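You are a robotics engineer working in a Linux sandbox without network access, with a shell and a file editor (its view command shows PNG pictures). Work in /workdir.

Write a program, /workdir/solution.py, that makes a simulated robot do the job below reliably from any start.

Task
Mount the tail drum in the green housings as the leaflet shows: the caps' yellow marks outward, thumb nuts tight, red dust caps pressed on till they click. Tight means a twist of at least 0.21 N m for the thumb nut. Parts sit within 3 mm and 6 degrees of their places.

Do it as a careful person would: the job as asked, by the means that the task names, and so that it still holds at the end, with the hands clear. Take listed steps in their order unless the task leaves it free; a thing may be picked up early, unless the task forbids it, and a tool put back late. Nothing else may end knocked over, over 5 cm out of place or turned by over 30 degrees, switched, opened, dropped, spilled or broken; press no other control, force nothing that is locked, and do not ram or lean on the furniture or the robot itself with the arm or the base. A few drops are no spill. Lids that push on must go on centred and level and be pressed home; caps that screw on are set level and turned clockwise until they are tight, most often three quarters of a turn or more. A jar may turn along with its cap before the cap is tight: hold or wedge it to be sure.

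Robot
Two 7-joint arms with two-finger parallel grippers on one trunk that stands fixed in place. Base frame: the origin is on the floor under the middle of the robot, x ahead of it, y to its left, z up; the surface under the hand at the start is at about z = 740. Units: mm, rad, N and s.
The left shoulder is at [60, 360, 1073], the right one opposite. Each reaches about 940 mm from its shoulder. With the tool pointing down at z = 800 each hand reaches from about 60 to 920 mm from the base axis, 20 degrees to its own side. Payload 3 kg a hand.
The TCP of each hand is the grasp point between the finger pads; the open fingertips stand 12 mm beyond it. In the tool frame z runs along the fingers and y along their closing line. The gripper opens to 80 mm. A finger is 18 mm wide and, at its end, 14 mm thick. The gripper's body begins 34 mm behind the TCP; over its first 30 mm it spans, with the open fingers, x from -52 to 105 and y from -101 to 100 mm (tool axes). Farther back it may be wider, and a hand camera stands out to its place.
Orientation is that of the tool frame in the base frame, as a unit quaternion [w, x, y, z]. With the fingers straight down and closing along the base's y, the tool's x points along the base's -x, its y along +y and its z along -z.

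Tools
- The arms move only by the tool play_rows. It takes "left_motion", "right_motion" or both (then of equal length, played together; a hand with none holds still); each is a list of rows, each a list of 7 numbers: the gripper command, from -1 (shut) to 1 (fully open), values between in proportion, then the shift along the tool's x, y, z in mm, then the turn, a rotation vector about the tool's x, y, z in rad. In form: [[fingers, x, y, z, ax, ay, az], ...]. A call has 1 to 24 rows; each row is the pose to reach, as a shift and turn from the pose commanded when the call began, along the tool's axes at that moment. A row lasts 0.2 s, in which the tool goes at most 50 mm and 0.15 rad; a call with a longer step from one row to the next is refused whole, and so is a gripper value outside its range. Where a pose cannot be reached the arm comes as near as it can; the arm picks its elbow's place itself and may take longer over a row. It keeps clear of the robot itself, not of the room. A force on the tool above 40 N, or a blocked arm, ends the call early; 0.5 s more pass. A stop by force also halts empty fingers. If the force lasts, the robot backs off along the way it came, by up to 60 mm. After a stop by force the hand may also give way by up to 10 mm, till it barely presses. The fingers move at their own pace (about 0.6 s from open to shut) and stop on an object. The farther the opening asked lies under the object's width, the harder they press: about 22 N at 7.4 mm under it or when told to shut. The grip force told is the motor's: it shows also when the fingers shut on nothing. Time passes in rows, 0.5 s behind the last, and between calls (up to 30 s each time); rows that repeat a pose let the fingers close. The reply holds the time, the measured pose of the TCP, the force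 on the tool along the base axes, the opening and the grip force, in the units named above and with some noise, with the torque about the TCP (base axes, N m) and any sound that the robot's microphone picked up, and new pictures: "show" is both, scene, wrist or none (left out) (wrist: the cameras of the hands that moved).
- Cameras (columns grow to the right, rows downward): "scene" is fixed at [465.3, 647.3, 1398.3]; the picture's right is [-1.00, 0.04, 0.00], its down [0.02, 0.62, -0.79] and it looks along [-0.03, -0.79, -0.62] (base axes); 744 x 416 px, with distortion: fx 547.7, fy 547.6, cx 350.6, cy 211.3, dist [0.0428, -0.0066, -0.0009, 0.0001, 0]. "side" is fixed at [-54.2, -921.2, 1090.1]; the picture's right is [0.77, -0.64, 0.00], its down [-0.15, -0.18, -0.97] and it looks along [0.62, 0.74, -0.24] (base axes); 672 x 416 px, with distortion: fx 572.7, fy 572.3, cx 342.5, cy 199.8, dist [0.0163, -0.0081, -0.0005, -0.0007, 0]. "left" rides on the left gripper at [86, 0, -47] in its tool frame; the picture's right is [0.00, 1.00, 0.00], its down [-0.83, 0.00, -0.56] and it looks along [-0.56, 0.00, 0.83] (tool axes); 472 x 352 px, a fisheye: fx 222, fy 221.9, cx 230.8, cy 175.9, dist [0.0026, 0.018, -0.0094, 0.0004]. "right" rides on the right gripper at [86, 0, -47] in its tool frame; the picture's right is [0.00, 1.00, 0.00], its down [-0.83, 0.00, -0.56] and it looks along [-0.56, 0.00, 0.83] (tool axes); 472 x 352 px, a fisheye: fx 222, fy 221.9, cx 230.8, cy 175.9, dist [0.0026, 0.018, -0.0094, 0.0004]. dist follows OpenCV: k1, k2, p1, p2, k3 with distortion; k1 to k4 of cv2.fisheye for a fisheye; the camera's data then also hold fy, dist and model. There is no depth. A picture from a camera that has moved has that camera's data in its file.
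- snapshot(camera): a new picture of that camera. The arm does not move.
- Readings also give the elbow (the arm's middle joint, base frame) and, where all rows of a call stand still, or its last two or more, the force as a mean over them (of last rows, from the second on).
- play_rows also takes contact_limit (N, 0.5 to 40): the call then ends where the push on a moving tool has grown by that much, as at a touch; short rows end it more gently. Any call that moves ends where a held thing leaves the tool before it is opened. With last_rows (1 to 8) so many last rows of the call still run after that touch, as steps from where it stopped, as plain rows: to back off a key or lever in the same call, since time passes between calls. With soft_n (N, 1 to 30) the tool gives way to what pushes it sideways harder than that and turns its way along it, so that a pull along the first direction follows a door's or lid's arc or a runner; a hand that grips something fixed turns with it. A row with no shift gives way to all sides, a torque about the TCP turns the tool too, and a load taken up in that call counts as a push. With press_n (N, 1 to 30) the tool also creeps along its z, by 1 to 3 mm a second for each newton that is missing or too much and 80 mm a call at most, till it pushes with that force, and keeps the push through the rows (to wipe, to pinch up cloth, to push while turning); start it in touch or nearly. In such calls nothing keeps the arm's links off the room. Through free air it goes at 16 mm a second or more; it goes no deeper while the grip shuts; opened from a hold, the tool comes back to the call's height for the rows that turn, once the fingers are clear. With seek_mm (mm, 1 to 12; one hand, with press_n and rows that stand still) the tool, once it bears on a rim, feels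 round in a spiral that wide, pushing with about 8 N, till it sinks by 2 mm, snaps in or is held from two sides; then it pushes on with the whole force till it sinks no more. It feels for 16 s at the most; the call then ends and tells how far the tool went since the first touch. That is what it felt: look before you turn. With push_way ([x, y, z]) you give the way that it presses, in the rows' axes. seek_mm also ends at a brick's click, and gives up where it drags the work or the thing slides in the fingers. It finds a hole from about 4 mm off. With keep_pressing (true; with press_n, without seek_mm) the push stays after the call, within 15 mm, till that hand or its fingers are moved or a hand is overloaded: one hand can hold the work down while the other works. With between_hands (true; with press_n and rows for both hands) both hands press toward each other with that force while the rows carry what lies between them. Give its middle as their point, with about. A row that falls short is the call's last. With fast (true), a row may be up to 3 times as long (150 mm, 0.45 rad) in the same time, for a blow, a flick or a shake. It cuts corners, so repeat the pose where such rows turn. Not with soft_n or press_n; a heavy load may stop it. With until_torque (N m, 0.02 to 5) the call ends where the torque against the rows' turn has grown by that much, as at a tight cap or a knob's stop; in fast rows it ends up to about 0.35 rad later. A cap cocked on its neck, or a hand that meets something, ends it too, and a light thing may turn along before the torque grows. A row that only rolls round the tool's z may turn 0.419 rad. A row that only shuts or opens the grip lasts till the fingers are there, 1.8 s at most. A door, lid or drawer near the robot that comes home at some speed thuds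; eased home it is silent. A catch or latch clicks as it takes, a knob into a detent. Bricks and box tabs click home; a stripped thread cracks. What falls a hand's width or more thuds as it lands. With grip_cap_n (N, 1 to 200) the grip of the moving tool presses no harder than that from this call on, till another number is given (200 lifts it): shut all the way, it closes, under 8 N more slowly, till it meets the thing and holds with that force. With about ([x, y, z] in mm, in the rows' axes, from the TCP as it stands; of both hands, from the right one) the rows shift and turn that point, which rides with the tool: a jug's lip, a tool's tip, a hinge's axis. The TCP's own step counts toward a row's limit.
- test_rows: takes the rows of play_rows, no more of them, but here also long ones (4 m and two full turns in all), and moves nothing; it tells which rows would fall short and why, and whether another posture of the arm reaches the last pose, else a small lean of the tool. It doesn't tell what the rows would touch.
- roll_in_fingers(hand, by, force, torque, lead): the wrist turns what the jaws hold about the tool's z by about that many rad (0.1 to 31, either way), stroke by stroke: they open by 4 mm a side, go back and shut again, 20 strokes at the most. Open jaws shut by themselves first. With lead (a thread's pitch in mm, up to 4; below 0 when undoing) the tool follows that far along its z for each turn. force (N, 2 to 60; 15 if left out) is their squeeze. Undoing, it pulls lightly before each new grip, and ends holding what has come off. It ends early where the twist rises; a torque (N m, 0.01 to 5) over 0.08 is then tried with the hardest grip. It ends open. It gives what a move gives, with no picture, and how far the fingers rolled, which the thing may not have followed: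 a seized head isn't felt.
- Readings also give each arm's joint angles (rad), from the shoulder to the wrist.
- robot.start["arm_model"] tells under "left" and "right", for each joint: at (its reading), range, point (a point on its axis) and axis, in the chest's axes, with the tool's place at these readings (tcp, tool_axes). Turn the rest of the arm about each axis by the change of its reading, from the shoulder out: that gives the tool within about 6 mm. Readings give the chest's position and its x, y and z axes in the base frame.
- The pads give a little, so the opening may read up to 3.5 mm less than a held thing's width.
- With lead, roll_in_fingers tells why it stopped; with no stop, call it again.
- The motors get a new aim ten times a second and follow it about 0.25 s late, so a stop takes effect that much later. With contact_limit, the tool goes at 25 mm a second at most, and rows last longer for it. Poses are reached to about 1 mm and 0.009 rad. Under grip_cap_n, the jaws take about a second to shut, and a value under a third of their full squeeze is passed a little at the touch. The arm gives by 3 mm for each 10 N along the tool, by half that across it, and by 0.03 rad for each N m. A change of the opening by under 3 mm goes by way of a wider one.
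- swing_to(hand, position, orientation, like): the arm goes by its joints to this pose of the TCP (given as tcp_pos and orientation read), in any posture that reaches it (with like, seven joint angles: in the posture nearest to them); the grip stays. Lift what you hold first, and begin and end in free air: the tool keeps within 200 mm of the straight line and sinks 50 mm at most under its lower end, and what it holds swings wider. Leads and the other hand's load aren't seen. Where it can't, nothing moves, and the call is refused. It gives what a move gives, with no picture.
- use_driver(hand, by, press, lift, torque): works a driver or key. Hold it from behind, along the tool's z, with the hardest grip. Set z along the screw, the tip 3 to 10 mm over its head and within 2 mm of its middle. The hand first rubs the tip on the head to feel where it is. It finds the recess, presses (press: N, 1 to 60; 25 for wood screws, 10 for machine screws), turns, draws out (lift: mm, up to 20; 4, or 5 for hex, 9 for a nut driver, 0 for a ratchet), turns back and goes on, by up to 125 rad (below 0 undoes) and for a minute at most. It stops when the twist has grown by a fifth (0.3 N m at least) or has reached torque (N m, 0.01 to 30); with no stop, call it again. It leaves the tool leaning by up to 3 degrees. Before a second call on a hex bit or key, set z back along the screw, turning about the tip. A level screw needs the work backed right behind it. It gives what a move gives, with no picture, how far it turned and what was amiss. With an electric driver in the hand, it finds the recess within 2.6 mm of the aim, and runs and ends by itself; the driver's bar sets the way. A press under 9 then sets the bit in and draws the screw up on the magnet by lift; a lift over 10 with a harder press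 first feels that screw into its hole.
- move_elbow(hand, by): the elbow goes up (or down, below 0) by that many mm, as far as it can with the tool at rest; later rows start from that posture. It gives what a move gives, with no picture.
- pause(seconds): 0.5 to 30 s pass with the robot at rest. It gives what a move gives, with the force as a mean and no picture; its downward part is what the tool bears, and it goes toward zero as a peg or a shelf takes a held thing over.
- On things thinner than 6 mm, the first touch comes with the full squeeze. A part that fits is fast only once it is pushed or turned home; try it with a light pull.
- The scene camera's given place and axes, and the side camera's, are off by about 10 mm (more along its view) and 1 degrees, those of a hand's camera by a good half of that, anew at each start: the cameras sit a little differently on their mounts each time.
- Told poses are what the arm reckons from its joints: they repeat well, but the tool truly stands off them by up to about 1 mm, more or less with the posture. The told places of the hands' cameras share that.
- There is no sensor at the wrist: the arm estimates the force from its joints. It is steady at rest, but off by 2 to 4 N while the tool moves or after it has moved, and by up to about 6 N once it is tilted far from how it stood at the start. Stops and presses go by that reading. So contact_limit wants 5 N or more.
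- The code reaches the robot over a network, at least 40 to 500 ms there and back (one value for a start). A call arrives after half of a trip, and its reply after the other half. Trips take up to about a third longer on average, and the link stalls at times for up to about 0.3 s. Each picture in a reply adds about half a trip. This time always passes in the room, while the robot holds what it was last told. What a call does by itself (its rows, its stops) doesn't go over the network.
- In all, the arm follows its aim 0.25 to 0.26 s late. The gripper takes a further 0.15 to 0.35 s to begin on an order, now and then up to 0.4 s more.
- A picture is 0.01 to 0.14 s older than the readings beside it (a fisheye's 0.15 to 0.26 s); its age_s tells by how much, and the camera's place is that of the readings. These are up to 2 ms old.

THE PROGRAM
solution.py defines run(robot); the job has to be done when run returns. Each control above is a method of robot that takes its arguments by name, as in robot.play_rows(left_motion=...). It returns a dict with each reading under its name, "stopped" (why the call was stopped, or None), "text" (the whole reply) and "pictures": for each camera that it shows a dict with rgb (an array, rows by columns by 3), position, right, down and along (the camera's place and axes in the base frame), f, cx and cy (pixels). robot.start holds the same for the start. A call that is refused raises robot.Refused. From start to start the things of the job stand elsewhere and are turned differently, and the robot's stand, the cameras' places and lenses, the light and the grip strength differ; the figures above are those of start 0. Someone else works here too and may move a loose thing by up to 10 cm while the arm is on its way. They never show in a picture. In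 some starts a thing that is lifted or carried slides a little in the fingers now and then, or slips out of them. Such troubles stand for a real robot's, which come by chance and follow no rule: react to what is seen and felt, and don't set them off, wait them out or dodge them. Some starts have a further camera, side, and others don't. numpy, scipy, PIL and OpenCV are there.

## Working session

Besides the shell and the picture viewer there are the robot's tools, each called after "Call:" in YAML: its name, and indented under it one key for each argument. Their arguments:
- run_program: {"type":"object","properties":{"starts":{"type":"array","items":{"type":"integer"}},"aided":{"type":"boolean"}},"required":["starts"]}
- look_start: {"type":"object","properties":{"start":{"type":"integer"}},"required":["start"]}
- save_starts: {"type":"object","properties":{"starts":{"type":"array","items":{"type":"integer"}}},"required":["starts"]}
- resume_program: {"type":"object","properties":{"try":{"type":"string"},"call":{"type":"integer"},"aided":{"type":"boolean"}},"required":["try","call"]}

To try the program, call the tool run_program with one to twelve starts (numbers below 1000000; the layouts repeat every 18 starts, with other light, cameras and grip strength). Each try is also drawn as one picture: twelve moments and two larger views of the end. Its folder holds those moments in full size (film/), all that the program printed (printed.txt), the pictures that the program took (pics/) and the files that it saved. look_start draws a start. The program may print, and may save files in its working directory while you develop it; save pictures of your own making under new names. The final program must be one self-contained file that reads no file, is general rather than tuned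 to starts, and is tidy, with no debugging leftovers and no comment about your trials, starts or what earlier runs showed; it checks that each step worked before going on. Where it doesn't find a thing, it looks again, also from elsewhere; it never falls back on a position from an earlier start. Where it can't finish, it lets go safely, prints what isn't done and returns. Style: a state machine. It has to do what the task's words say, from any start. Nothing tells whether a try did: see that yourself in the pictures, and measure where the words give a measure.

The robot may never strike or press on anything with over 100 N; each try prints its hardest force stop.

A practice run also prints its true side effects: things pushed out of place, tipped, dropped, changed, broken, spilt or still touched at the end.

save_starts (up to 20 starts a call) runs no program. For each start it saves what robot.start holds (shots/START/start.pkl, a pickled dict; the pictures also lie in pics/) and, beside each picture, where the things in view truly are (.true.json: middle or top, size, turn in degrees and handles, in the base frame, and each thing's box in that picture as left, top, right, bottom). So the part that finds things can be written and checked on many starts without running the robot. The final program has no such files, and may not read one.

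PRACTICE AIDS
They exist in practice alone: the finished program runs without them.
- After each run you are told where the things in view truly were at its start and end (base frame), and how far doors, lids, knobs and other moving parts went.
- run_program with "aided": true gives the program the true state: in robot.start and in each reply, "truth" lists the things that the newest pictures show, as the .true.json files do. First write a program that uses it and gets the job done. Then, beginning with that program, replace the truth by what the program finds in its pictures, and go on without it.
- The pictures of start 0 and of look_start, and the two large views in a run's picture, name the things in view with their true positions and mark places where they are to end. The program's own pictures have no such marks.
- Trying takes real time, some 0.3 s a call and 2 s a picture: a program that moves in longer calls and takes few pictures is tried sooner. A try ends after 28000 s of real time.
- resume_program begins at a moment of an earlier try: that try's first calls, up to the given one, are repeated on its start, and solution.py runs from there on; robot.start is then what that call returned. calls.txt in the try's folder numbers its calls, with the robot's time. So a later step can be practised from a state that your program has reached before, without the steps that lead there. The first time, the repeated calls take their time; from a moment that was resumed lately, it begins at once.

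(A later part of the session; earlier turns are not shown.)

```bash
cd /workdir; wc -l src/*.py; cat src/e_find.py
```

```text
   205 src/a_vision.py
   183 src/b_shapes.py
    76 src/c_parts.py
    88 src/d_calib.py
   225 src/e_find.py
   308 src/f_arm.py
   210 src/g_bench.py
   259 src/h_hands.py
   223 src/i_drum.py
   279 src/j_mount.py
   201 src/k_job.py
  2257 total


# ---------------------------------------------------------------- finding things

COUNTS = {"drum": 1, "shaft": 1, "spacer": 2, "bearing": 2, "disc": 2, "cap": 2, "nut": 4, "dust cap": 2}
TINTS = {"drum": "black", "shaft": "grey", "spacer": "brass", "bearing": "steel", "disc": "blue",
         "cap": "green", "nut": "brass", "dust cap": "red"}
# How a part can rest, as laid out or after a fall: the height of its origin, and its tilt from upright in degrees.
RESTS = {
    "drum": ((28, 90), (46.5, 90)),
    "shaft": ((28, 90), (8, 90)),
    "spacer": ((13, 90), (12.5, 0)),
    "bearing": ((20, 90), (7, 0)),
    "disc": ((40, 90), (22.7, 90), (4, 0), (27, 0)),
    "cap": ((0, 0),),
    "nut": ((7.5, 0), (11, 41), (14, 90), (7.5, 180)),
    "dust cap": ((8, 0), (7, 90)),
}
STANDING = ("nut", "dust cap")
YAW_TRIES = {"spacer": 5, "bearing": 5, "nut": 10, "dust cap": 10}   # for parts whose outline hardly shows their yaw
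CELL = 3.0
FAN = np.array([level(angle)[:2] for angle in np.arange(20) * np.pi / 10])


@dataclass(eq=False)
class Part:
    """A part of the kit where it was last seen; it is in doubt if it may have come to rest in another way."""
    kind: str
    pose: Pose
    merit: float = 1.0
    in_doubt: bool = False

    @property
    def shape(self):
        return SHAPES[self.kind]

    @property
    def tilt(self):
        return np.arccos(np.clip(self.pose.axis[2], -1, 1)) / DEG

    @property
    def upright(self):
        """Whether the part's axis is upright, either way up."""
        return abs(self.tilt - 90) > 60

    @property
    def round(self):
        """Whether the part is the same from all sides."""
        return self.upright and self.kind != "cap"

    @property
    def fallen(self):
        """Whether the part lies so that a hand from above cannot take it as it has to be mounted."""
        return self.upright if self.kind == "disc" else self.kind in STANDING and self.tilt > 30


def resting(spot, height, tilt, yaw):
    return Pose([spot[0], spot[1], BENCH + height], turn(yaw * EZ) @ turn(tilt * DEG * EY))


def floor_grid(centre, half):
    xs, ys = (c + np.arange(-h, h + 1, CELL) for c, h in zip(centre, half))
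    return np.stack([*np.meshgrid(xs, ys, indexing="ij"), np.full((len(xs), len(ys)), BENCH)], -1)


def plan_view(views, points, tints):
    """The tints at the points as the views agree on them, the nearer views counting more."""
    total, weights = np.zeros((*points.shape[:-1], len(tints))), np.full(points.shape[:-1], 1e-3)
    for view in views:
        pixels = view.project(points)
        weight = sample(view.clear, pixels) * (250 / np.linalg.norm(points - view.pose.p, axis=-1).clip(200)) ** 4
        total += weight[..., None] * np.stack([sample(view.tints[tint], pixels) for tint in tints], -1)
        weights += weight
    return np.moveaxis(total / weights[..., None], -1, 0).astype(np.float32)


def best_views(views, point, count=4):
    """The nearest views that show this place."""
    around = point + np.array([[0, 0, 0], [12, 0, 0], [-12, 0, 0], [0, 12, 0], [0, -12, 0]])
    showing = [view for view in views if sample(view.clear, view.project(around)).mean() > 0.7]
    showing.sort(key=lambda view: norm(view.pose.p - point))
    return [view for view in showing[:count] if norm(view.pose.p - point) < 1.6 * norm(showing[0].pose.p - point)]


def outline(pixels, margin):
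    """Evenly spread points on the convex outline of each set of pixels, moved out by the margin."""
    corners = np.take_along_axis(pixels, (pixels @ FAN.T).argmax(1)[..., None], 1) + margin * FAN
    corners = np.concatenate([corners, corners[:, :1]], 1)
    run = np.linalg.norm(np.diff(corners, axis=1, prepend=corners[:, :1]), axis=-1).cumsum(1)
    lanes = 2 * np.arange(len(pixels))[:, None]
    known, wanted = (run / run[:, -1:] + lanes).ravel(), np.arange(0.5, 40) / 40 + lanes
    return np.stack([np.interp(wanted, known, corners[..., k].ravel()) for k in (0, 1)], -1)


def colour_match(kind, poses, views):
    """For each pose: how much more of the part's colour lies in its outline than round it, and the wood round it."""
    points = np.array([pose(SHAPES[kind].core) for pose in poses])
    sums = np.zeros((5, len(poses)))
    for view in views:
        pixels = view.project(points)
        around = outline(pixels, 1.5 + 3 * view.focal[0] / norm(view.pose.p - poses[0].p))
        inner, outer = sample(view.clear, pixels), sample(view.clear, around)
        own = view.tints[TINTS[kind]]
        sums += [(sample(own, pixels) * inner).sum(1), inner.sum(1), (sample(own, around) * outer).sum(1),
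                 (sample(view.tints["wood"], around) * outer).sum(1), outer.sum(1)]
    return sums[0] / (sums[1] + 3) - sums[2] / (sums[4] + 1), sums[3] / (sums[4] + 1)


def has_yaw(kind, rest):
    return kind == "cap" or rest[1] % 180 > 0


def footprint_peaks(kind, rest, grid, views):
    """Places and yaws at which the part's footprint matches its colour in the plan view, the best first."""
    own = plan_view(views, grid + EZ * (rest[0] or FLANGE), [TINTS[kind]])[0]
    shape = SHAPES[kind]
    reach = CELL * (np.abs(shape.core).max() // CELL + 6)
    window = floor_grid((0, 0), (reach, reach)) + EZ * (rest[0] or FLANGE - 3)
    yaws, scores = np.arange(0, 180, 7.5) * DEG if has_yaw(kind, rest) else [0.0], []
    for yaw in yaws:
        gap = shape.gap(resting((0, 0), *rest, yaw).inv(window))
        inner, outer = ramp(gap, 1.5, -1.5), ramp(gap, 2, 5) * ramp(gap, 14, 11)
        scores.append(cv2.filter2D(own, -1, (inner / inner.sum() - outer / outer.sum()).astype(np.float32)))
    score, turned = np.max(scores, 0), np.argmax(scores, 0)
    peaks = map(tuple, np.argwhere((score == ndimage.maximum_filter(score, 9)) & (score > 0.12)))
    return [(grid[peak], yaws[turned[peak]]) for peak in sorted(peaks, key=lambda peak: -score[peak])]


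def slide_onto(kind, rest, spot, yaw, views):
    """The resting pose near this spot and yaw whose outline best holds the part's colour."""
    yaws = (0, -1, 1) if has_yaw(kind, rest) else (0,)
    moves = np.array(list(itertools.product((0, -1, 1), (0, -1, 1), yaws))) * [3, 3, 8 * DEG]
    state = np.array([spot[0], spot[1], yaw])
    for share in (1, 0.7, 0.5, 0.3):
        trials = state + moves * share
        poses = [resting(trial, *rest, trial[2]) for trial in trials]
        contrast, wood = colour_match(kind, poses, views)
        best = contrast.argmax()
        state = trials[best]
    return poses[best], contrast[best] * ramp(wood[best], 0, 0.6)


def marks_outward(pose, views):
    """The cap's pose, turned end for end if its yellow marks are on the other side."""
    strip = np.array([[x, 13.7, FLANGE] for x in (-54, -46, -38, -30, 30, 38, 46, 54)])
    options = [pose, Pose(pose.p, pose.R @ turn(np.pi * EZ))]
    return max(options, key=lambda option: plan_view(views, option(strip), ["brass"]).mean())


def fit_resting(kind, guess, views, off=3.0):
    """Fits a part that rests at a known height."""
    if kind == "cap":
        guess = marks_outward(guess, views)
    swing = 0.01 if Part(kind, guess).round else 2.5 * off
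    reaches = [reach for reach in (9, 7, 5, 4, 3, 2, 1.5, 1.5) if reach < 2 * off]
    return fit(SHAPES[kind], guess, views, [off, off, 0.4, 0.3, 0.3, swing], reaches=reaches)


def appraise(kind, guess, views, off=3.0):
    """The part as fitted near the guess, with a merit from its colour and its edges."""
    result = fit_resting(kind, guess, views, off)
    contrast, wood = colour_match(kind, [result.pose], views)
    return Part(kind, result.pose, float(np.sqrt(max(contrast[0], 0) * ramp(wood[0], 0, 0.6)) * result.support))


def find_parts(kind, views, centre, half, ignore=lambda spot: False):
    """Parts of one kind in a rectangle of the bench, the likeliest first."""
    grid, found = floor_grid(centre, half), []
    for rest in RESTS[kind]:
        trials = []
        for spot, yaw in [peak for peak in footprint_peaks(kind, rest, grid, views) if not ignore(peak[0])][:24]:
            near = best_views(views, spot + EZ * rest[0])
            if near:
                trials.append((*slide_onto(kind, rest, spot, yaw, near), yaw, near))
        for pose, colour, yaw, near in sorted(trials, key=lambda trial: -trial[1])[:2 * COUNTS[kind] + 4]:
            if colour > 0.1:
                others = range(1, YAW_TRIES.get(kind, 1) * has_yaw(kind, rest))
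                guesses = [pose] + [slide_onto(kind, rest, pose.p, yaw + k * 36 * DEG, near)[0] for k in others]
                found += [appraise(kind, guess, near) for guess in guesses]
    return distinct(found)


def distinct(parts):
    """The parts without the poorer of any two that would fill the same room."""
    kept = []
    for part in sorted(parts, key=lambda part: -part.merit):
        points = part.pose(part.shape.core)
        if not any(np.mean(other.shape.gap(other.pose.inv(points)) < 3) > 0.2 for other in kept):
            kept.append(part)
    return kept


def best_pattern(views, grid, yaws, pattern):
    """The score and pose at which a pattern best matches the plan view; pattern(x, y) gives tints with their areas."""
    window, best = floor_grid((0, 0), (261, 261)), (0, None)
    plans = plan_view(views, grid, [tint for tint, _ in pattern(0, 0)])
    for yaw in yaws:
        x, y, _ = np.moveaxis(window @ turn(yaw * EZ), -1, 0)
        score = np.prod([cv2.filter2D(plan, -1, area.astype(np.float32) / area.sum())
                         for plan, (_, area) in zip(plans, pattern(x, np.abs(y)))], 0)
        if score.max() > best[0]:
            best = score.max(), Pose(grid.reshape(-1, 3)[score.argmax()], turn(yaw * EZ))
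    return best


def find_base(views):
    """The base plate with its two housings, its y toward the robot's left."""
    score, place = best_pattern(views, floor_grid((550, 0), (400, 500)) + EZ * (AXIS_HEIGHT - 8), np.arange(-88, 90, 4) * DEG,
                                lambda x, y: [("green", (abs(x) < 58) & (abs(y - HOUSING_Y) < 16)), ("grey", (abs(x) < 45) & (y < 35))])
    if score < 0.3:
        return None
    near = best_views(views, place.p, 6)
    return fit(BASE, place.shifted(8 * EZ), near, [6, 6, 0.5, 0.2, 0.2, 4], reaches=(8, 6, 4, 3, 2, 1.5))


def find_leaflet(views, base):
    """The pose of the leaflet that stands behind the base, or None."""
    def foot(x, y):
        return [("grey", (abs(x - 18) < 15) & (y < 205)), ("wood", (abs(x + 18) < 15) & (y < 205)),
                ("wood", (abs(x - 12) < 12) & (abs(y - 238) < 14))]
    score, place = best_pattern(views, floor_grid(base.p[:2] + [200, 0], (160, 400)), np.arange(-30, 31, 2) * DEG, foot)
    if score < 0.15:
        return None
    return fit(LEAFLET, place @ Pose(R=turn(LEAFLET_LEAN * EY)), views, [8, 12, 0.3, 0.1, 0.5, 2], place.R,
               reaches=(8, 6, 4, 3, 2)).pose
```

```bash
cd /workdir; cat src/g_bench.py src/h_hands.py
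```

```text
# ---------------------------------------------------------------- what lies on the bench, and how to take it

TRAY_FLOOR = 4.0
CLUTTER_HEIGHT = 60.0       # what is assumed of things on the bench that belong to other jobs
RINGS = ("spacer", "bearing")
# How far over a part's origin the TCP may be, the best first: across a lying part, by its faces, round an upright one.
ACROSS = {"drum": (2, 6), "shaft": (2, 6), "spacer": (1, 7), "bearing": (0, 5.5), "nut": (2,), "dust cap": (2,)}
BY_FACES = {"spacer": (4, 13), "bearing": (8, 19), "disc": (26,), "nut": (8, 13), "dust cap": (6,)}
UPRIGHT = {"spacer": (10,), "bearing": (0,), "disc": (0,), "cap": (28, 32), "nut": (8.5, 12), "dust cap": (6, 11)}
LEAN_BACK, LEAN_OVER = -22 * DEG, 40 * DEG      # how far a hand at the bench can lean toward its camera and away from it
# The cardboard trays look like the bench. Each runs from under its part toward the robot's left.
TRAYS = {
    "shaft": Shape().box([-26, -95, 0], [26, 210, TRAY_FLOOR]).box([-24, -66, 0], [24, -50, 30])
    .box([-24, 50, 0], [24, 66, 30]).box([-26, 125, 0], [26, 195, 30]),
    "disc": Shape().box([-28, -12, 0], [28, 122, TRAY_FLOOR]).box([-20, -9, 0], [20, 9, 32])
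    .box([-20, 36, 0], [20, 58, 30]).box([-15, 90, 0], [15, 112, 24]),
}


@lru_cache
def hand_points(opening):
    """Points on the fingers and on the underside of the hand."""
    cloud = np.vstack([hand_shape(opening).cloud, CAMERA_BODY.cloud])
    return cloud[cloud[:, 2] > -34.5][::2]


@dataclass
class Grasp:
    """A way to take a part: the tool's pose, the part's width between the pads, and how awkward it is."""
    arm: Arm
    part: Part
    tool: Pose
    width: float
    cost: float
    to_mount: bool

    @property
    def opening(self):
        return min(80.0, self.width + 2 * PLAY)


def ways_to_hold(part, to_mount):
    """Sets of yaws and of leans (pitch, roll, cost) for the tool, each with the part's width and the TCP's heights over it."""
    kind, (radius, half) = part.kind, SIZES[part.kind]
    along, opposite, all_round = heading(part.pose.axis), np.array([0, np.pi]), np.arange(0, 360, 15) * DEG
    pitches = [(pitch * DEG, 0, 2 * abs(pitch) * DEG) for pitch in (0, -22, -12, 12, 22)]
    rolls = [(0, roll * DEG, 2 * abs(roll) * DEG) for roll in (-20, -10, 10, 20)]
    leans = pitches[:1] if to_mount else pitches
    if part.fallen and to_mount:
        return
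    if kind == "cap":
        yield heading(part.pose.R[:, 0]) + opposite, leans, 2 * half, UPRIGHT[kind]
    elif part.upright:
        yield all_round, [(LEAN_BACK / 2, 0, 0), (0, 0, 1)] if part.fallen else leans, 2 * radius, UPRIGHT[kind]
    elif part.fallen:
        for yaw, pitch in ((along + np.pi, LEAN_BACK), (along, LEAN_OVER)):
            yield [yaw], [(pitch, 0, abs(pitch)), (0, 0, 4)], 2 * radius, ACROSS[kind]
            yield [yaw + np.pi / 2], [(0, 0, 5)], 2 * half, BY_FACES[kind]
    else:
        if kind in ACROSS:
            yield along + opposite, leans + rolls, 2 * radius, ACROSS[kind]
        if kind == "disc" or (kind in BY_FACES and not to_mount):
            yield along + np.pi / 2 + opposite, pitches, 2 * half, BY_FACES[kind]


def holds(part, to_mount):
    """Tool poses for a part, with its width and a small cost; only some hold it as it has to be mounted."""
    floor = min(part.pose(part.shape.cloud)[:, 2].min(), BENCH + TRAY_FLOOR)
    for yaws, leans, width, heights in ways_to_hold(part, to_mount):
        for yaw, height, (pitch, roll, cost) in itertools.product(yaws, heights, leans):
            R = down(yaw, pitch, roll)
            tool = Pose(part.pose.p - height * (R if part.kind == "disc" else down(yaw, 0, roll))[:, 2], R)
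            dip = max(floor, BENCH) + 2.5 - tool(hand_points(width + 2 * PLAY))[:, 2].min()
            if dip <= 0 or not roll:
                lifted = max(dip - 8, 0) * (not part.fallen)
                yield tool.shifted(max(dip, 0) * EZ), width, cost + 0.15 * (height - heights[0]) + lifted


class Bench:
    """The base, the parts that are mounted on it, and the loose things round it."""

    def __init__(self, base):
        self.base = base
        self.mounted = set()        # the seats that are filled
        self.loose, self.trays, self.views, self.leaflet, self.clutter = [], [], [], None, None
        self.first_views, self.first_parts = [], []
        self.failed = []            # arms and tool poses with which a part could not be taken

    def level_base(self):
        self.base = Pose([*self.base.p[:2], BENCH + AXIS_HEIGHT], turn(heading(self.base.R[:, 0]) * EZ))

    def lying(self, kind):
        return [part for part in self.loose if part.kind == kind]

    def on_seats(self, but=None):
        return [(SHAPES[seat.kind], self.base @ seat.pose) for seat in self.mounted if seat != but]

    def on_base(self, spot):
        return bool((np.abs(self.base.inv(spot)[:2]) < [70, 115]).all())

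    def is_decoy(self, part):
        """Whether this likeness of a part was there at the first look without being one of the kit."""
        views = best_views(self.first_views, part.pose.p)
        if not views or any(norm(part.pose.p - pose.p) < 40 for pose in self.first_parts):
            return False
        return appraise(part.kind, part.pose, views).merit > 0.55 * part.merit

    def candidates(self, kind, views, centre, half):
        return [part for part in find_parts(kind, views, centre, half, self.on_base)
                if part.merit > 0.12 and not self.is_decoy(part)]

    def take_stock(self, views, wanted):
        """Finds loose parts anew; wanted tells the kinds, and how many of each there should be."""
        self.views = (list(views) + self.views)[:8]
        others = [part for part in self.loose if part.kind not in wanted]
        found = distinct(others + [part for kind in wanted if wanted[kind] > 0
                                   for part in self.candidates(kind, views, self.base.p[:2] - [20, 0], (335, 500))])
        found = [part for kind in wanted for part in [part for part in found if part.kind == kind][:wanted[kind]]]
        for part in found:
            self.note_tray(part)
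        found = [self.settled(part, views) for part in found]
        for part in found:
            part.in_doubt = part.fallen or bool(self.loose) and all(norm(part.pose.p - old.pose.p) > 4 for old in self.loose)
        if not self.first_views and len(found) == sum(COUNTS.values()):
            self.first_views, self.first_parts = self.views, [part.pose for part in found]
        self.loose = others + found
        self.note_clutter()

    def settled(self, part, views):
        """The part as it fits best on the bench or, if it is close to one, on a tray's floor."""
        foot, near = part.pose.p * [1, 1, 0] + BENCH * EZ, best_views(views, part.pose.p)
        if not near or part.kind in ("drum", *TRAYS) or all(tray.gap(place.inv(foot)) > 15 for tray, place in self.trays):
            return part
        ray = near[0].pose.p - part.pose.p
        raised = appraise(part.kind, part.pose.shifted(TRAY_FLOOR * ray / ray[2]), near)
        return raised if raised.merit > part.merit else part

    def remember(self, views):
        """Keeps the latest close views beside those of the survey."""
        self.views = self.views[:8] + (self.views[8:] + views)[-6:]

    def find_again(self, part, views):
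        """The part as found within a hand's breadth of where it was, or None."""
        self.remember(views)
        others = [other for other in self.loose if other is not part]
        found = [self.settled(seen, views) for seen in self.candidates(part.kind, views, part.pose.p[:2], (150, 150))
                 if all(norm(seen.pose.p - other.pose.p) > 10 for other in others)]
        return max((seen for seen in found if seen.merit > 0.2), key=lambda seen: seen.merit, default=None)

    def note_tray(self, part):
        if part.kind in TRAYS and part.pose.p[2] > BENCH + 25 and not part.upright:
            leftward = heading(part.pose.axis * np.sign(part.pose.axis[1]))
            place = Pose([*part.pose.p[:2], BENCH], turn((leftward - np.pi / 2) * EZ))
            self.trays = [tray for tray in self.trays if norm(tray[1].p - place.p) > 30] + [(TRAYS[part.kind], place)]

    def note_clutter(self):
        """Maps what else stands on the bench: the places amid the wood behind which no picture shows any."""
        grid = floor_grid(self.base.p[:2], (330, 690))[::2, ::2] + 45 * EZ
        free = np.max([sample(view.bare_wood, view.project(grid)) for view in self.views], 0) > 0.5
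        patches = ndimage.label(free)[0]
        top = ndimage.binary_closing(patches == np.bincount(patches[free], minlength=1).argmax(), np.ones((15, 15)))
        spots = grid[ndimage.binary_opening(top & ~free)]
        if self.leaflet:
            spots = spots[LEAFLET.gap(self.leaflet.inv(spots)) > 90]
        self.clutter = None
        self.clutter = cKDTree(spots[self.room(spots) > 42, :2])

    def room(self, points, but=()):
        """How far each point is from the nearest known thing, up to 60 mm."""
        gaps = np.full(len(points), 60.0)
        if self.clutter is not None:
            beside = self.clutter.query(points[:, :2], distance_upper_bound=70)[0] - 8
            gaps = np.minimum(gaps, np.maximum(beside, points[:, 2] - BENCH - CLUTTER_HEIGHT))
        loose = [(part.shape, part.pose) for part in self.loose if part not in but]
        fixed = [(BASE, self.base)] + [(LEAFLET, self.leaflet)] * bool(self.leaflet)
        for shape, pose in fixed + self.on_seats() + self.trays + loose:
            local = pose.inv(points)
            near = ((local > shape.bounds[0] - 60) & (local < shape.bounds[1] + 60)).all(1)
            gaps[near] = np.minimum(gaps[near], shape.gap(local[near]))
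        return gaps

    def misses(self, arm, tool):
        """A cost for the failed tries that had this hand about where this tool pose has it."""
        return sum(2.5 * (other.near(tool, 20, 8) + other.near(tool, 20, 35)) for who, other in self.failed if who is arm)

    def awkwardness(self, arm, tool, opening, but=()):
        """Zero for a tool pose with room and reach to spare, above 5 where the hand would touch something."""
        strain = arm.strain(tool)
        return strain if np.isinf(strain) else strain + max(0, 6 - self.room(tool(hand_points(opening)), but).min())

    def grasps(self, parts, arms, to_mount=True, gone=()):
        """All the ways for these arms to take one of these parts, the best first, as if some things were gone."""
        grasps = [Grasp(arm, part, *hold, to_mount) for part in parts for arm in arms for hold in holds(part, to_mount)]
        for grasp in grasps:
            grasp.cost += (self.awkwardness(grasp.arm, grasp.tool, grasp.opening, [grasp.part, *gone])
                           + self.misses(grasp.arm, grasp.tool) + 0.7 * arms.index(grasp.arm))
        return sorted((grasp for grasp in grasps if np.isfinite(grasp.cost)), key=lambda grasp: grasp.cost)

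    def free_spots(self, radius, arms):
        """Places of bare bench for a thing of this radius that all these arms reach, the best for the last arm first."""
        spots = floor_grid(self.base.p[:2] - [50, 0], (210, 400))[::4, ::4].reshape(-1, 3)
        spots = spots[[all(250 < arm.stretch(Pose(spot + 20 * EZ, DOWN)) < 680 and arm.sign * spot[1] > -260 for arm in arms)
                       for spot in spots]]
        ring = np.array([level(angle) * (radius + out) for angle in np.arange(12) * 30 * DEG for out in (-10, 10, 25)])
        wood = plan_view(self.views, spots[:, None] + ring, ["wood"])[0].mean(1)
        score = (np.minimum(self.room(spots + 2 * EZ) - radius, 30) + 0.4 * self.room(spots + 70 * EZ)
                 + 60 * wood - 0.05 * np.abs(spots[:, 1] - self.base.p[1] - 240 * arms[-1].sign))
        return spots[np.argsort(-score)]


# ---------------------------------------------------------------- taking things and putting them down

GOOD_SIGHT = 0.3            # the merit of a part that is surely seen
AWKWARD = 4.5
OFFERING_POSTURE = [0.2, 0.25, 0.2, 2.25, 1.75, 1.15, -2.5]
# How a part is taken from the other hand: the tool's roll, its axis that lies along the part's, the depth, the width.
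PASSING = {"disc": (30, EY, 26, 8), "nut": (100, EZ, 9, 28)}


class Hands:
    """Both arms at the bench: they look round, take parts and carry them over to each other."""

    def __init__(self, robot):
        self.link = Link(robot)
        self.arms, self.bench = self.link.arms, None

    def other(self, arm):
        return self.arms[arm is self.arms[0]]

    def look_from(self, poses):
        """Takes both arms to these poses, or as near as they reach, and gives their views."""
        return self.link.play({arm: arm.route(arm.nearest(pose), CRUISE - 40) for arm, pose in zip(self.arms, poses)}, True)

    def locate_base(self):
        views = []
        for x, y in ((480, 230), (620, 330), (380, 160)):
            views += self.look_from([Pose([x, arm.sign * y, BENCH + 280], down(0, 10 * DEG)) for arm in self.arms])
            base = find_base(views)
            if base:
                return base.pose
        raise Trouble("the base with the green housings is not in sight")

    def calibrate(self, base):
        """Finds how each camera sits on its hand, from looks at the wood on either side of the base."""
        stops = ((50, 18, 50, -45), (50, 0, -50, 45), (-20, 15, -35, -60), (-20, 0, 35, 60),
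                 (-95, 18, -65, 0), (-95, 0, 65, 0), (-165, 15, 0, 65), (-165, 0, 0, -65))
        pending = list(self.arms)
        for ahead, aside in ((-110, 240), (-20, 270)):
            centres = [np.array([*(base.p[:2] + [ahead, arm.sign * aside]), BENCH + 135]) for arm in self.arms]
            views = [self.look_from([Pose(centre + [dx, arm.sign * dy, 0], down(arm.sign * yaw * DEG, pitch * DEG))
                                     for arm, centre in zip(self.arms, centres)]) for yaw, pitch, dx, dy in stops]
            for arm, own, centre in zip(self.arms, zip(*views), centres):
                error = mount_error(own, centre) if arm in pending else None
                if error:
                    arm.camera_error = error
                    pending.remove(arm)
            if not pending:
                return
        raise Trouble("the hand cameras could not be calibrated")

    def look_round(self, arms, wanted, round_number=0):
        """Looks over the bench from above, each round from other places, and finds the base and these parts."""
        views, shift = [], (0, 45, -45)[round_number % 3]
        for arm in arms:
            arm.unwind()
        for ahead, sideways in ((-130, 115), (60, 115), (60, -115), (-130, -115)):
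            poses = {arm: Pose([*(self.bench.base.p[:2] + [ahead + shift, 235 * arm.sign + sideways]), BENCH + 260],
                               down(0, 15 * DEG)) for arm in arms}
            if len(arms) == 1:
                self.make_way(arms[0], poses[arms[0]].p)
            views += self.link.play({arm: arm.route(arm.nearest(pose)) for arm, pose in poses.items()}, True)
        base = find_base(views)
        if base and base.support > 0.3:
            self.bench.base = base.pose
        self.bench.leaflet = self.link.leaflet = find_leaflet(views, self.bench.base) or self.bench.leaflet
        self.bench.take_stock(views, wanted)

    def make_way(self, arm, spot):
        """Takes the other arm out of the way of work at this spot."""
        other = self.other(arm)
        if other.holds("drum"):
            wanted = other.sign * (spot[1] - other.pose.p[1]) + 240
            if wanted > 10:
                other.move(other.pose.shifted(other.sign * wanted * EY), step=30)
        else:
            aside = other.home.shifted(other.sign * max(0, other.sign * (spot[1] - other.home.p[1]) + 350) * EY)
            if norm(other.pose.p - aside.p) > 20:
                other.travel(aside)

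    def stand_clear(self):
        """Lifts the hands and takes them to their own sides, first the one that is at work."""
        for arm in sorted(self.arms, key=lambda arm: arm.sign * arm.pose.p[1]):
            arm.rise()
            if not arm.holds("drum") and arm.sign * arm.pose.p[1] < 200:
                arm.travel(arm.home)

    def sight(self, arm, part, view):
        """Renews the part's pose from a close view; it takes more looks if the part has been moved or is in doubt."""
        seen = max((appraise(part.kind, part.pose, [view], off) for off in (3, 5)), key=lambda seen: seen.merit)
        if seen.merit < GOOD_SIGHT or part.in_doubt:
            spot = part.pose.p * [1, 1, 0] + (BENCH + (190 if seen.merit < GOOD_SIGHT else 115)) * EZ
            yaw = heading(spot - arm.shoulder)
            views = [arm.travel(arm.nearest(Pose(spot + 45 * side * level(yaw + np.pi / 2), down(yaw, 10 * DEG))),
                                CRUISE - 55, look=True) for side in (-1, 1)]
            seen = self.bench.find_again(part, views + [view])
        if seen is None:
            self.bench.loose.remove(part)
            raise Trouble(f"a {part.kind} is not where it was")
        part.pose, part.merit, part.in_doubt = seen.pose, seen.merit, False

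    def pick(self, grasp):
        """Takes the part and lifts it; False if it has to be tried in another way."""
        arm, part, expected = grasp.arm, grasp.part, grasp.part.pose
        self.make_way(arm, grasp.tool.p)
        arm.set_opening(grasp.opening)
        path = arm.plan(grasp.tool @ Pose(-HOVER * EZ), onward=[grasp.tool])
        if path is None:
            self.bench.failed.append((arm, grasp.tool))
            return False
        first = arm.play(path, look=True)
        self.bench.remember([first])
        self.sight(arm, part, first)
        change = part.pose @ expected.inv
        if arm.look() is not first or not part.pose.near(expected, 8, 12):
            return False
        tool = change @ grasp.tool
        arm.move(tool @ Pose(-(HOVER - 5) * EZ))
        second = arm.feel(tool, look=True)
        spread = [1.5, 1.5, 0.6, 0.5, 0.5, 0.01 if part.round else 2]
        lying = fit(part.shape, part.pose, [first, second], spread).pose
        in_place = fit(part.shape, lying, [second], spread, reaches=(2, 1.5)).support > 0.25
        if in_place and norm(arm.pose.p - tool.p) < 3.5:
            arm.fingers(0)
            if abs(arm.width - grasp.width + 1) < 3:
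                self.bench.loose.remove(part)
                arm.take_up(Part(part.kind, between_pads(second.tool.inv @ lying)), grasp.to_mount)
                arm.move(arm.pose.shifted(30 * EZ), step=10)
                return True
            arm.fingers(grasp.opening)
        self.bench.failed.append((arm, tool))
        arm.move(tool @ Pose(-HOVER * EZ), step=20)
        return False

    def best_grasp(self, kind, parts, takers, gone=()):
        """A grasp to mount one of these parts, or else one to move it if it lies badly for the takers."""
        grasps = self.bench.grasps(parts, takers, gone=gone)[:1]
        if not grasps or grasps[0].cost > AWKWARD:
            free = [arm for arm in self.arms if not arm.held]
            grasps += self.bench.grasps(parts, free, to_mount=False)[:1]
        if not grasps:
            raise Trouble(f"no {kind} is seen within reach")
        return min(grasps, key=lambda grasp: grasp.cost - 2 * grasp.to_mount)

    def bring_near(self, part, taker, gone):
        """Moves a part to a free place if the taker cannot take it well where it lies once some things are gone."""
        for _ in range(6):
            grasp = self.best_grasp(part.kind, [part], [taker], gone)
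            if grasp.to_mount:
                return
            if self.pick(grasp):
                self.put_down(grasp.arm, taker)
                return
        raise Trouble(f"a {part.kind} could not be moved")

    def fetch(self, kind, takers, suits=lambda part: True):
        """Has one of these arms take a part of this kind as it has to be mounted, and gives that arm."""
        for _ in range(12):
            for arm in self.arms:
                if arm.held and wrong_side_up(arm.held):
                    self.hand_over(arm)
            for arm in self.arms:
                if arm.holds(kind) and arm in takers and arm.ready_to_mount:
                    return arm
                if arm.held and not (arm.holds("drum") and arm.ready_to_mount):
                    self.put_down(arm, takers[0])
            self.pick(self.best_grasp(kind, list(filter(suits, self.bench.lying(kind))), takers))
        raise Trouble(f"no {kind} could be taken")

    def hand_over(self, giver):
        """Passes a flat disc or an upturned nut in the air to the other hand, which takes it from its proper side."""
        taker, kind = self.other(giver), giver.held.kind
        roll, lead, depth, width = PASSING[kind]
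        self.make_way(giver, self.meeting_point())
        offer = Pose(self.meeting_point() + 30 * EZ, down(-giver.sign * np.pi / 2, -78 * DEG))
        giver.travel(Pose(offer.p + 120 * giver.sign * EY, down(-giver.sign * np.pi / 2)), step=30)
        giver.swing(offer, OFFERING_POSTURE)
        view = giver.travel(offer, look=True, step=30)
        part = view.tool @ giver.check_hold(view)
        R = down(0, 0, giver.sign * roll * DEG)
        R = turn_between(R @ lead, part.axis * np.sign(part.axis @ R @ lead)) @ R
        tool = Pose(part.p - depth * R[:, 2], R)
        taker.set_opening(width + 2 * PLAY)
        taker.travel(tool @ Pose(-1.5 * HOVER * EZ))
        taker.move(tool @ Pose(-35 * EZ), step=20)
        taker.feel(tool)
        taker.fingers(0)
        if abs(taker.width - width + 1) < 3:
            taker.take_up(Part(kind, between_pads(taker.pose.inv @ part)), kind == "disc")
            giver.let_go()
        else:
            taker.fingers(width + 2 * PLAY)
        taker.move(taker.pose @ Pose(-1.5 * HOVER * EZ), step=15)
        giver.travel(giver.home, offer.p[2] - 10)
        if giver.held:
            raise Trouble(f"the {kind} did not pass from hand to hand")

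    def meeting_point(self):
        return np.array([max(510, self.bench.base.p[0] - 110), 0, BENCH + 245])

    def put_down(self, arm, taker):
        """Sets what the arm holds on bare bench, where and as the taker can take it well."""
        kind, bench = arm.held.kind, self.bench

        def cost(tool):
            part = Part(kind, tool @ arm.held.pose)
            later = [0] if part.round or kind in STANDING else [grasp.cost for grasp in bench.grasps([part], [taker])]
            return bench.awkwardness(arm, tool, min(80.0, round(arm.width + 12))) + min(later + [10])

        spots = bench.free_spots(SHAFT_END if kind == "drum" else max(SIZES[kind]), [arm, taker])
        for tolerated in (1, 2, 3, 4, 6, 10, 20):
            spot, spots = spots[0], spots[np.linalg.norm(spots - spots[0], axis=1) > 50]
            tool = min((resting_tool(arm.held, spot, yaw) for yaw in np.arange(0, 360, 30) * DEG), key=cost)
            if cost(tool) > 1 + tolerated:
                continue
            self.make_way(arm, tool.p)
            view = arm.travel(tool.shifted(HOVER * EZ), look=True, step=30)
            held = arm.check_hold(view)
            below = view.project(spot + SIZES[kind][0] * np.pad(FAN, ((0, 0), (0, 1))))
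            if sample(view.clear - view.bare_wood, below).mean() < 0.3 + 0.1 * tolerated:
                lowest = (tool @ held)(arm.held.shape.cloud)[:, 2].min()
                tool = tool.shifted((BENCH - lowest - 0.3) * EZ)
                arm.move(tool.shifted(12 * EZ), step=20)
                arm.feel(tool)
                bench.loose.append(Part(kind, arm.pose @ held, in_doubt=kind in (*STANDING, "disc")))
                arm.let_go()
                arm.move(arm.pose @ Pose(-HOVER * EZ), step=15)
                return
        raise Trouble(f"there is no room to set the {kind} down")


def wrong_side_up(held):
    return held.upright if held.kind == "disc" else held.kind == "nut" and held.tilt < 30


def resting_tool(held, spot, yaw):
    """The tool's pose, turned by this yaw, in which what it holds rests level on the spot.

    A nut or dust cap that was taken lying gets as near upright as the hand can lean, and rights itself when let go.
    """
    axis = DOWN @ held.pose.axis
    if held.kind in STANDING and abs(axis[1]) < 0.5 and not wrong_side_up(held):
        R = down(yaw, np.clip(np.arctan2(-axis[0], axis[2]), LEAN_BACK, LEAN_OVER))
    else:
        flat = np.sign(axis[2]) * EZ if held.upright else unit(axis * [1, 1, 0])
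        R = turn(yaw * EZ) @ turn_between(axis, flat) @ DOWN
    below = (Pose(R=R) @ held.pose)(held.shape.cloud)[:, 2].min()
    return Pose(spot - R @ held.pose.p * [1, 1, 0] - below * EZ, R)


def between_pads(pose):
    """A part's pose in the tool's axes once the pads have centred and squared it."""
    square = max(pose.R.T, key=lambda axis: abs(axis[1]))
    if abs(pose.axis[1]) < 0.5 and abs(square[1]) < 0.98:
        spin = turn_between(pose.axis, unit(pose.axis * [1, 0, 1]))
    else:
        spin = turn_between(square, np.sign(square[1]) * EY)
    return Pose(pose.p * [1, 0, 1], spin @ pose.R)
```

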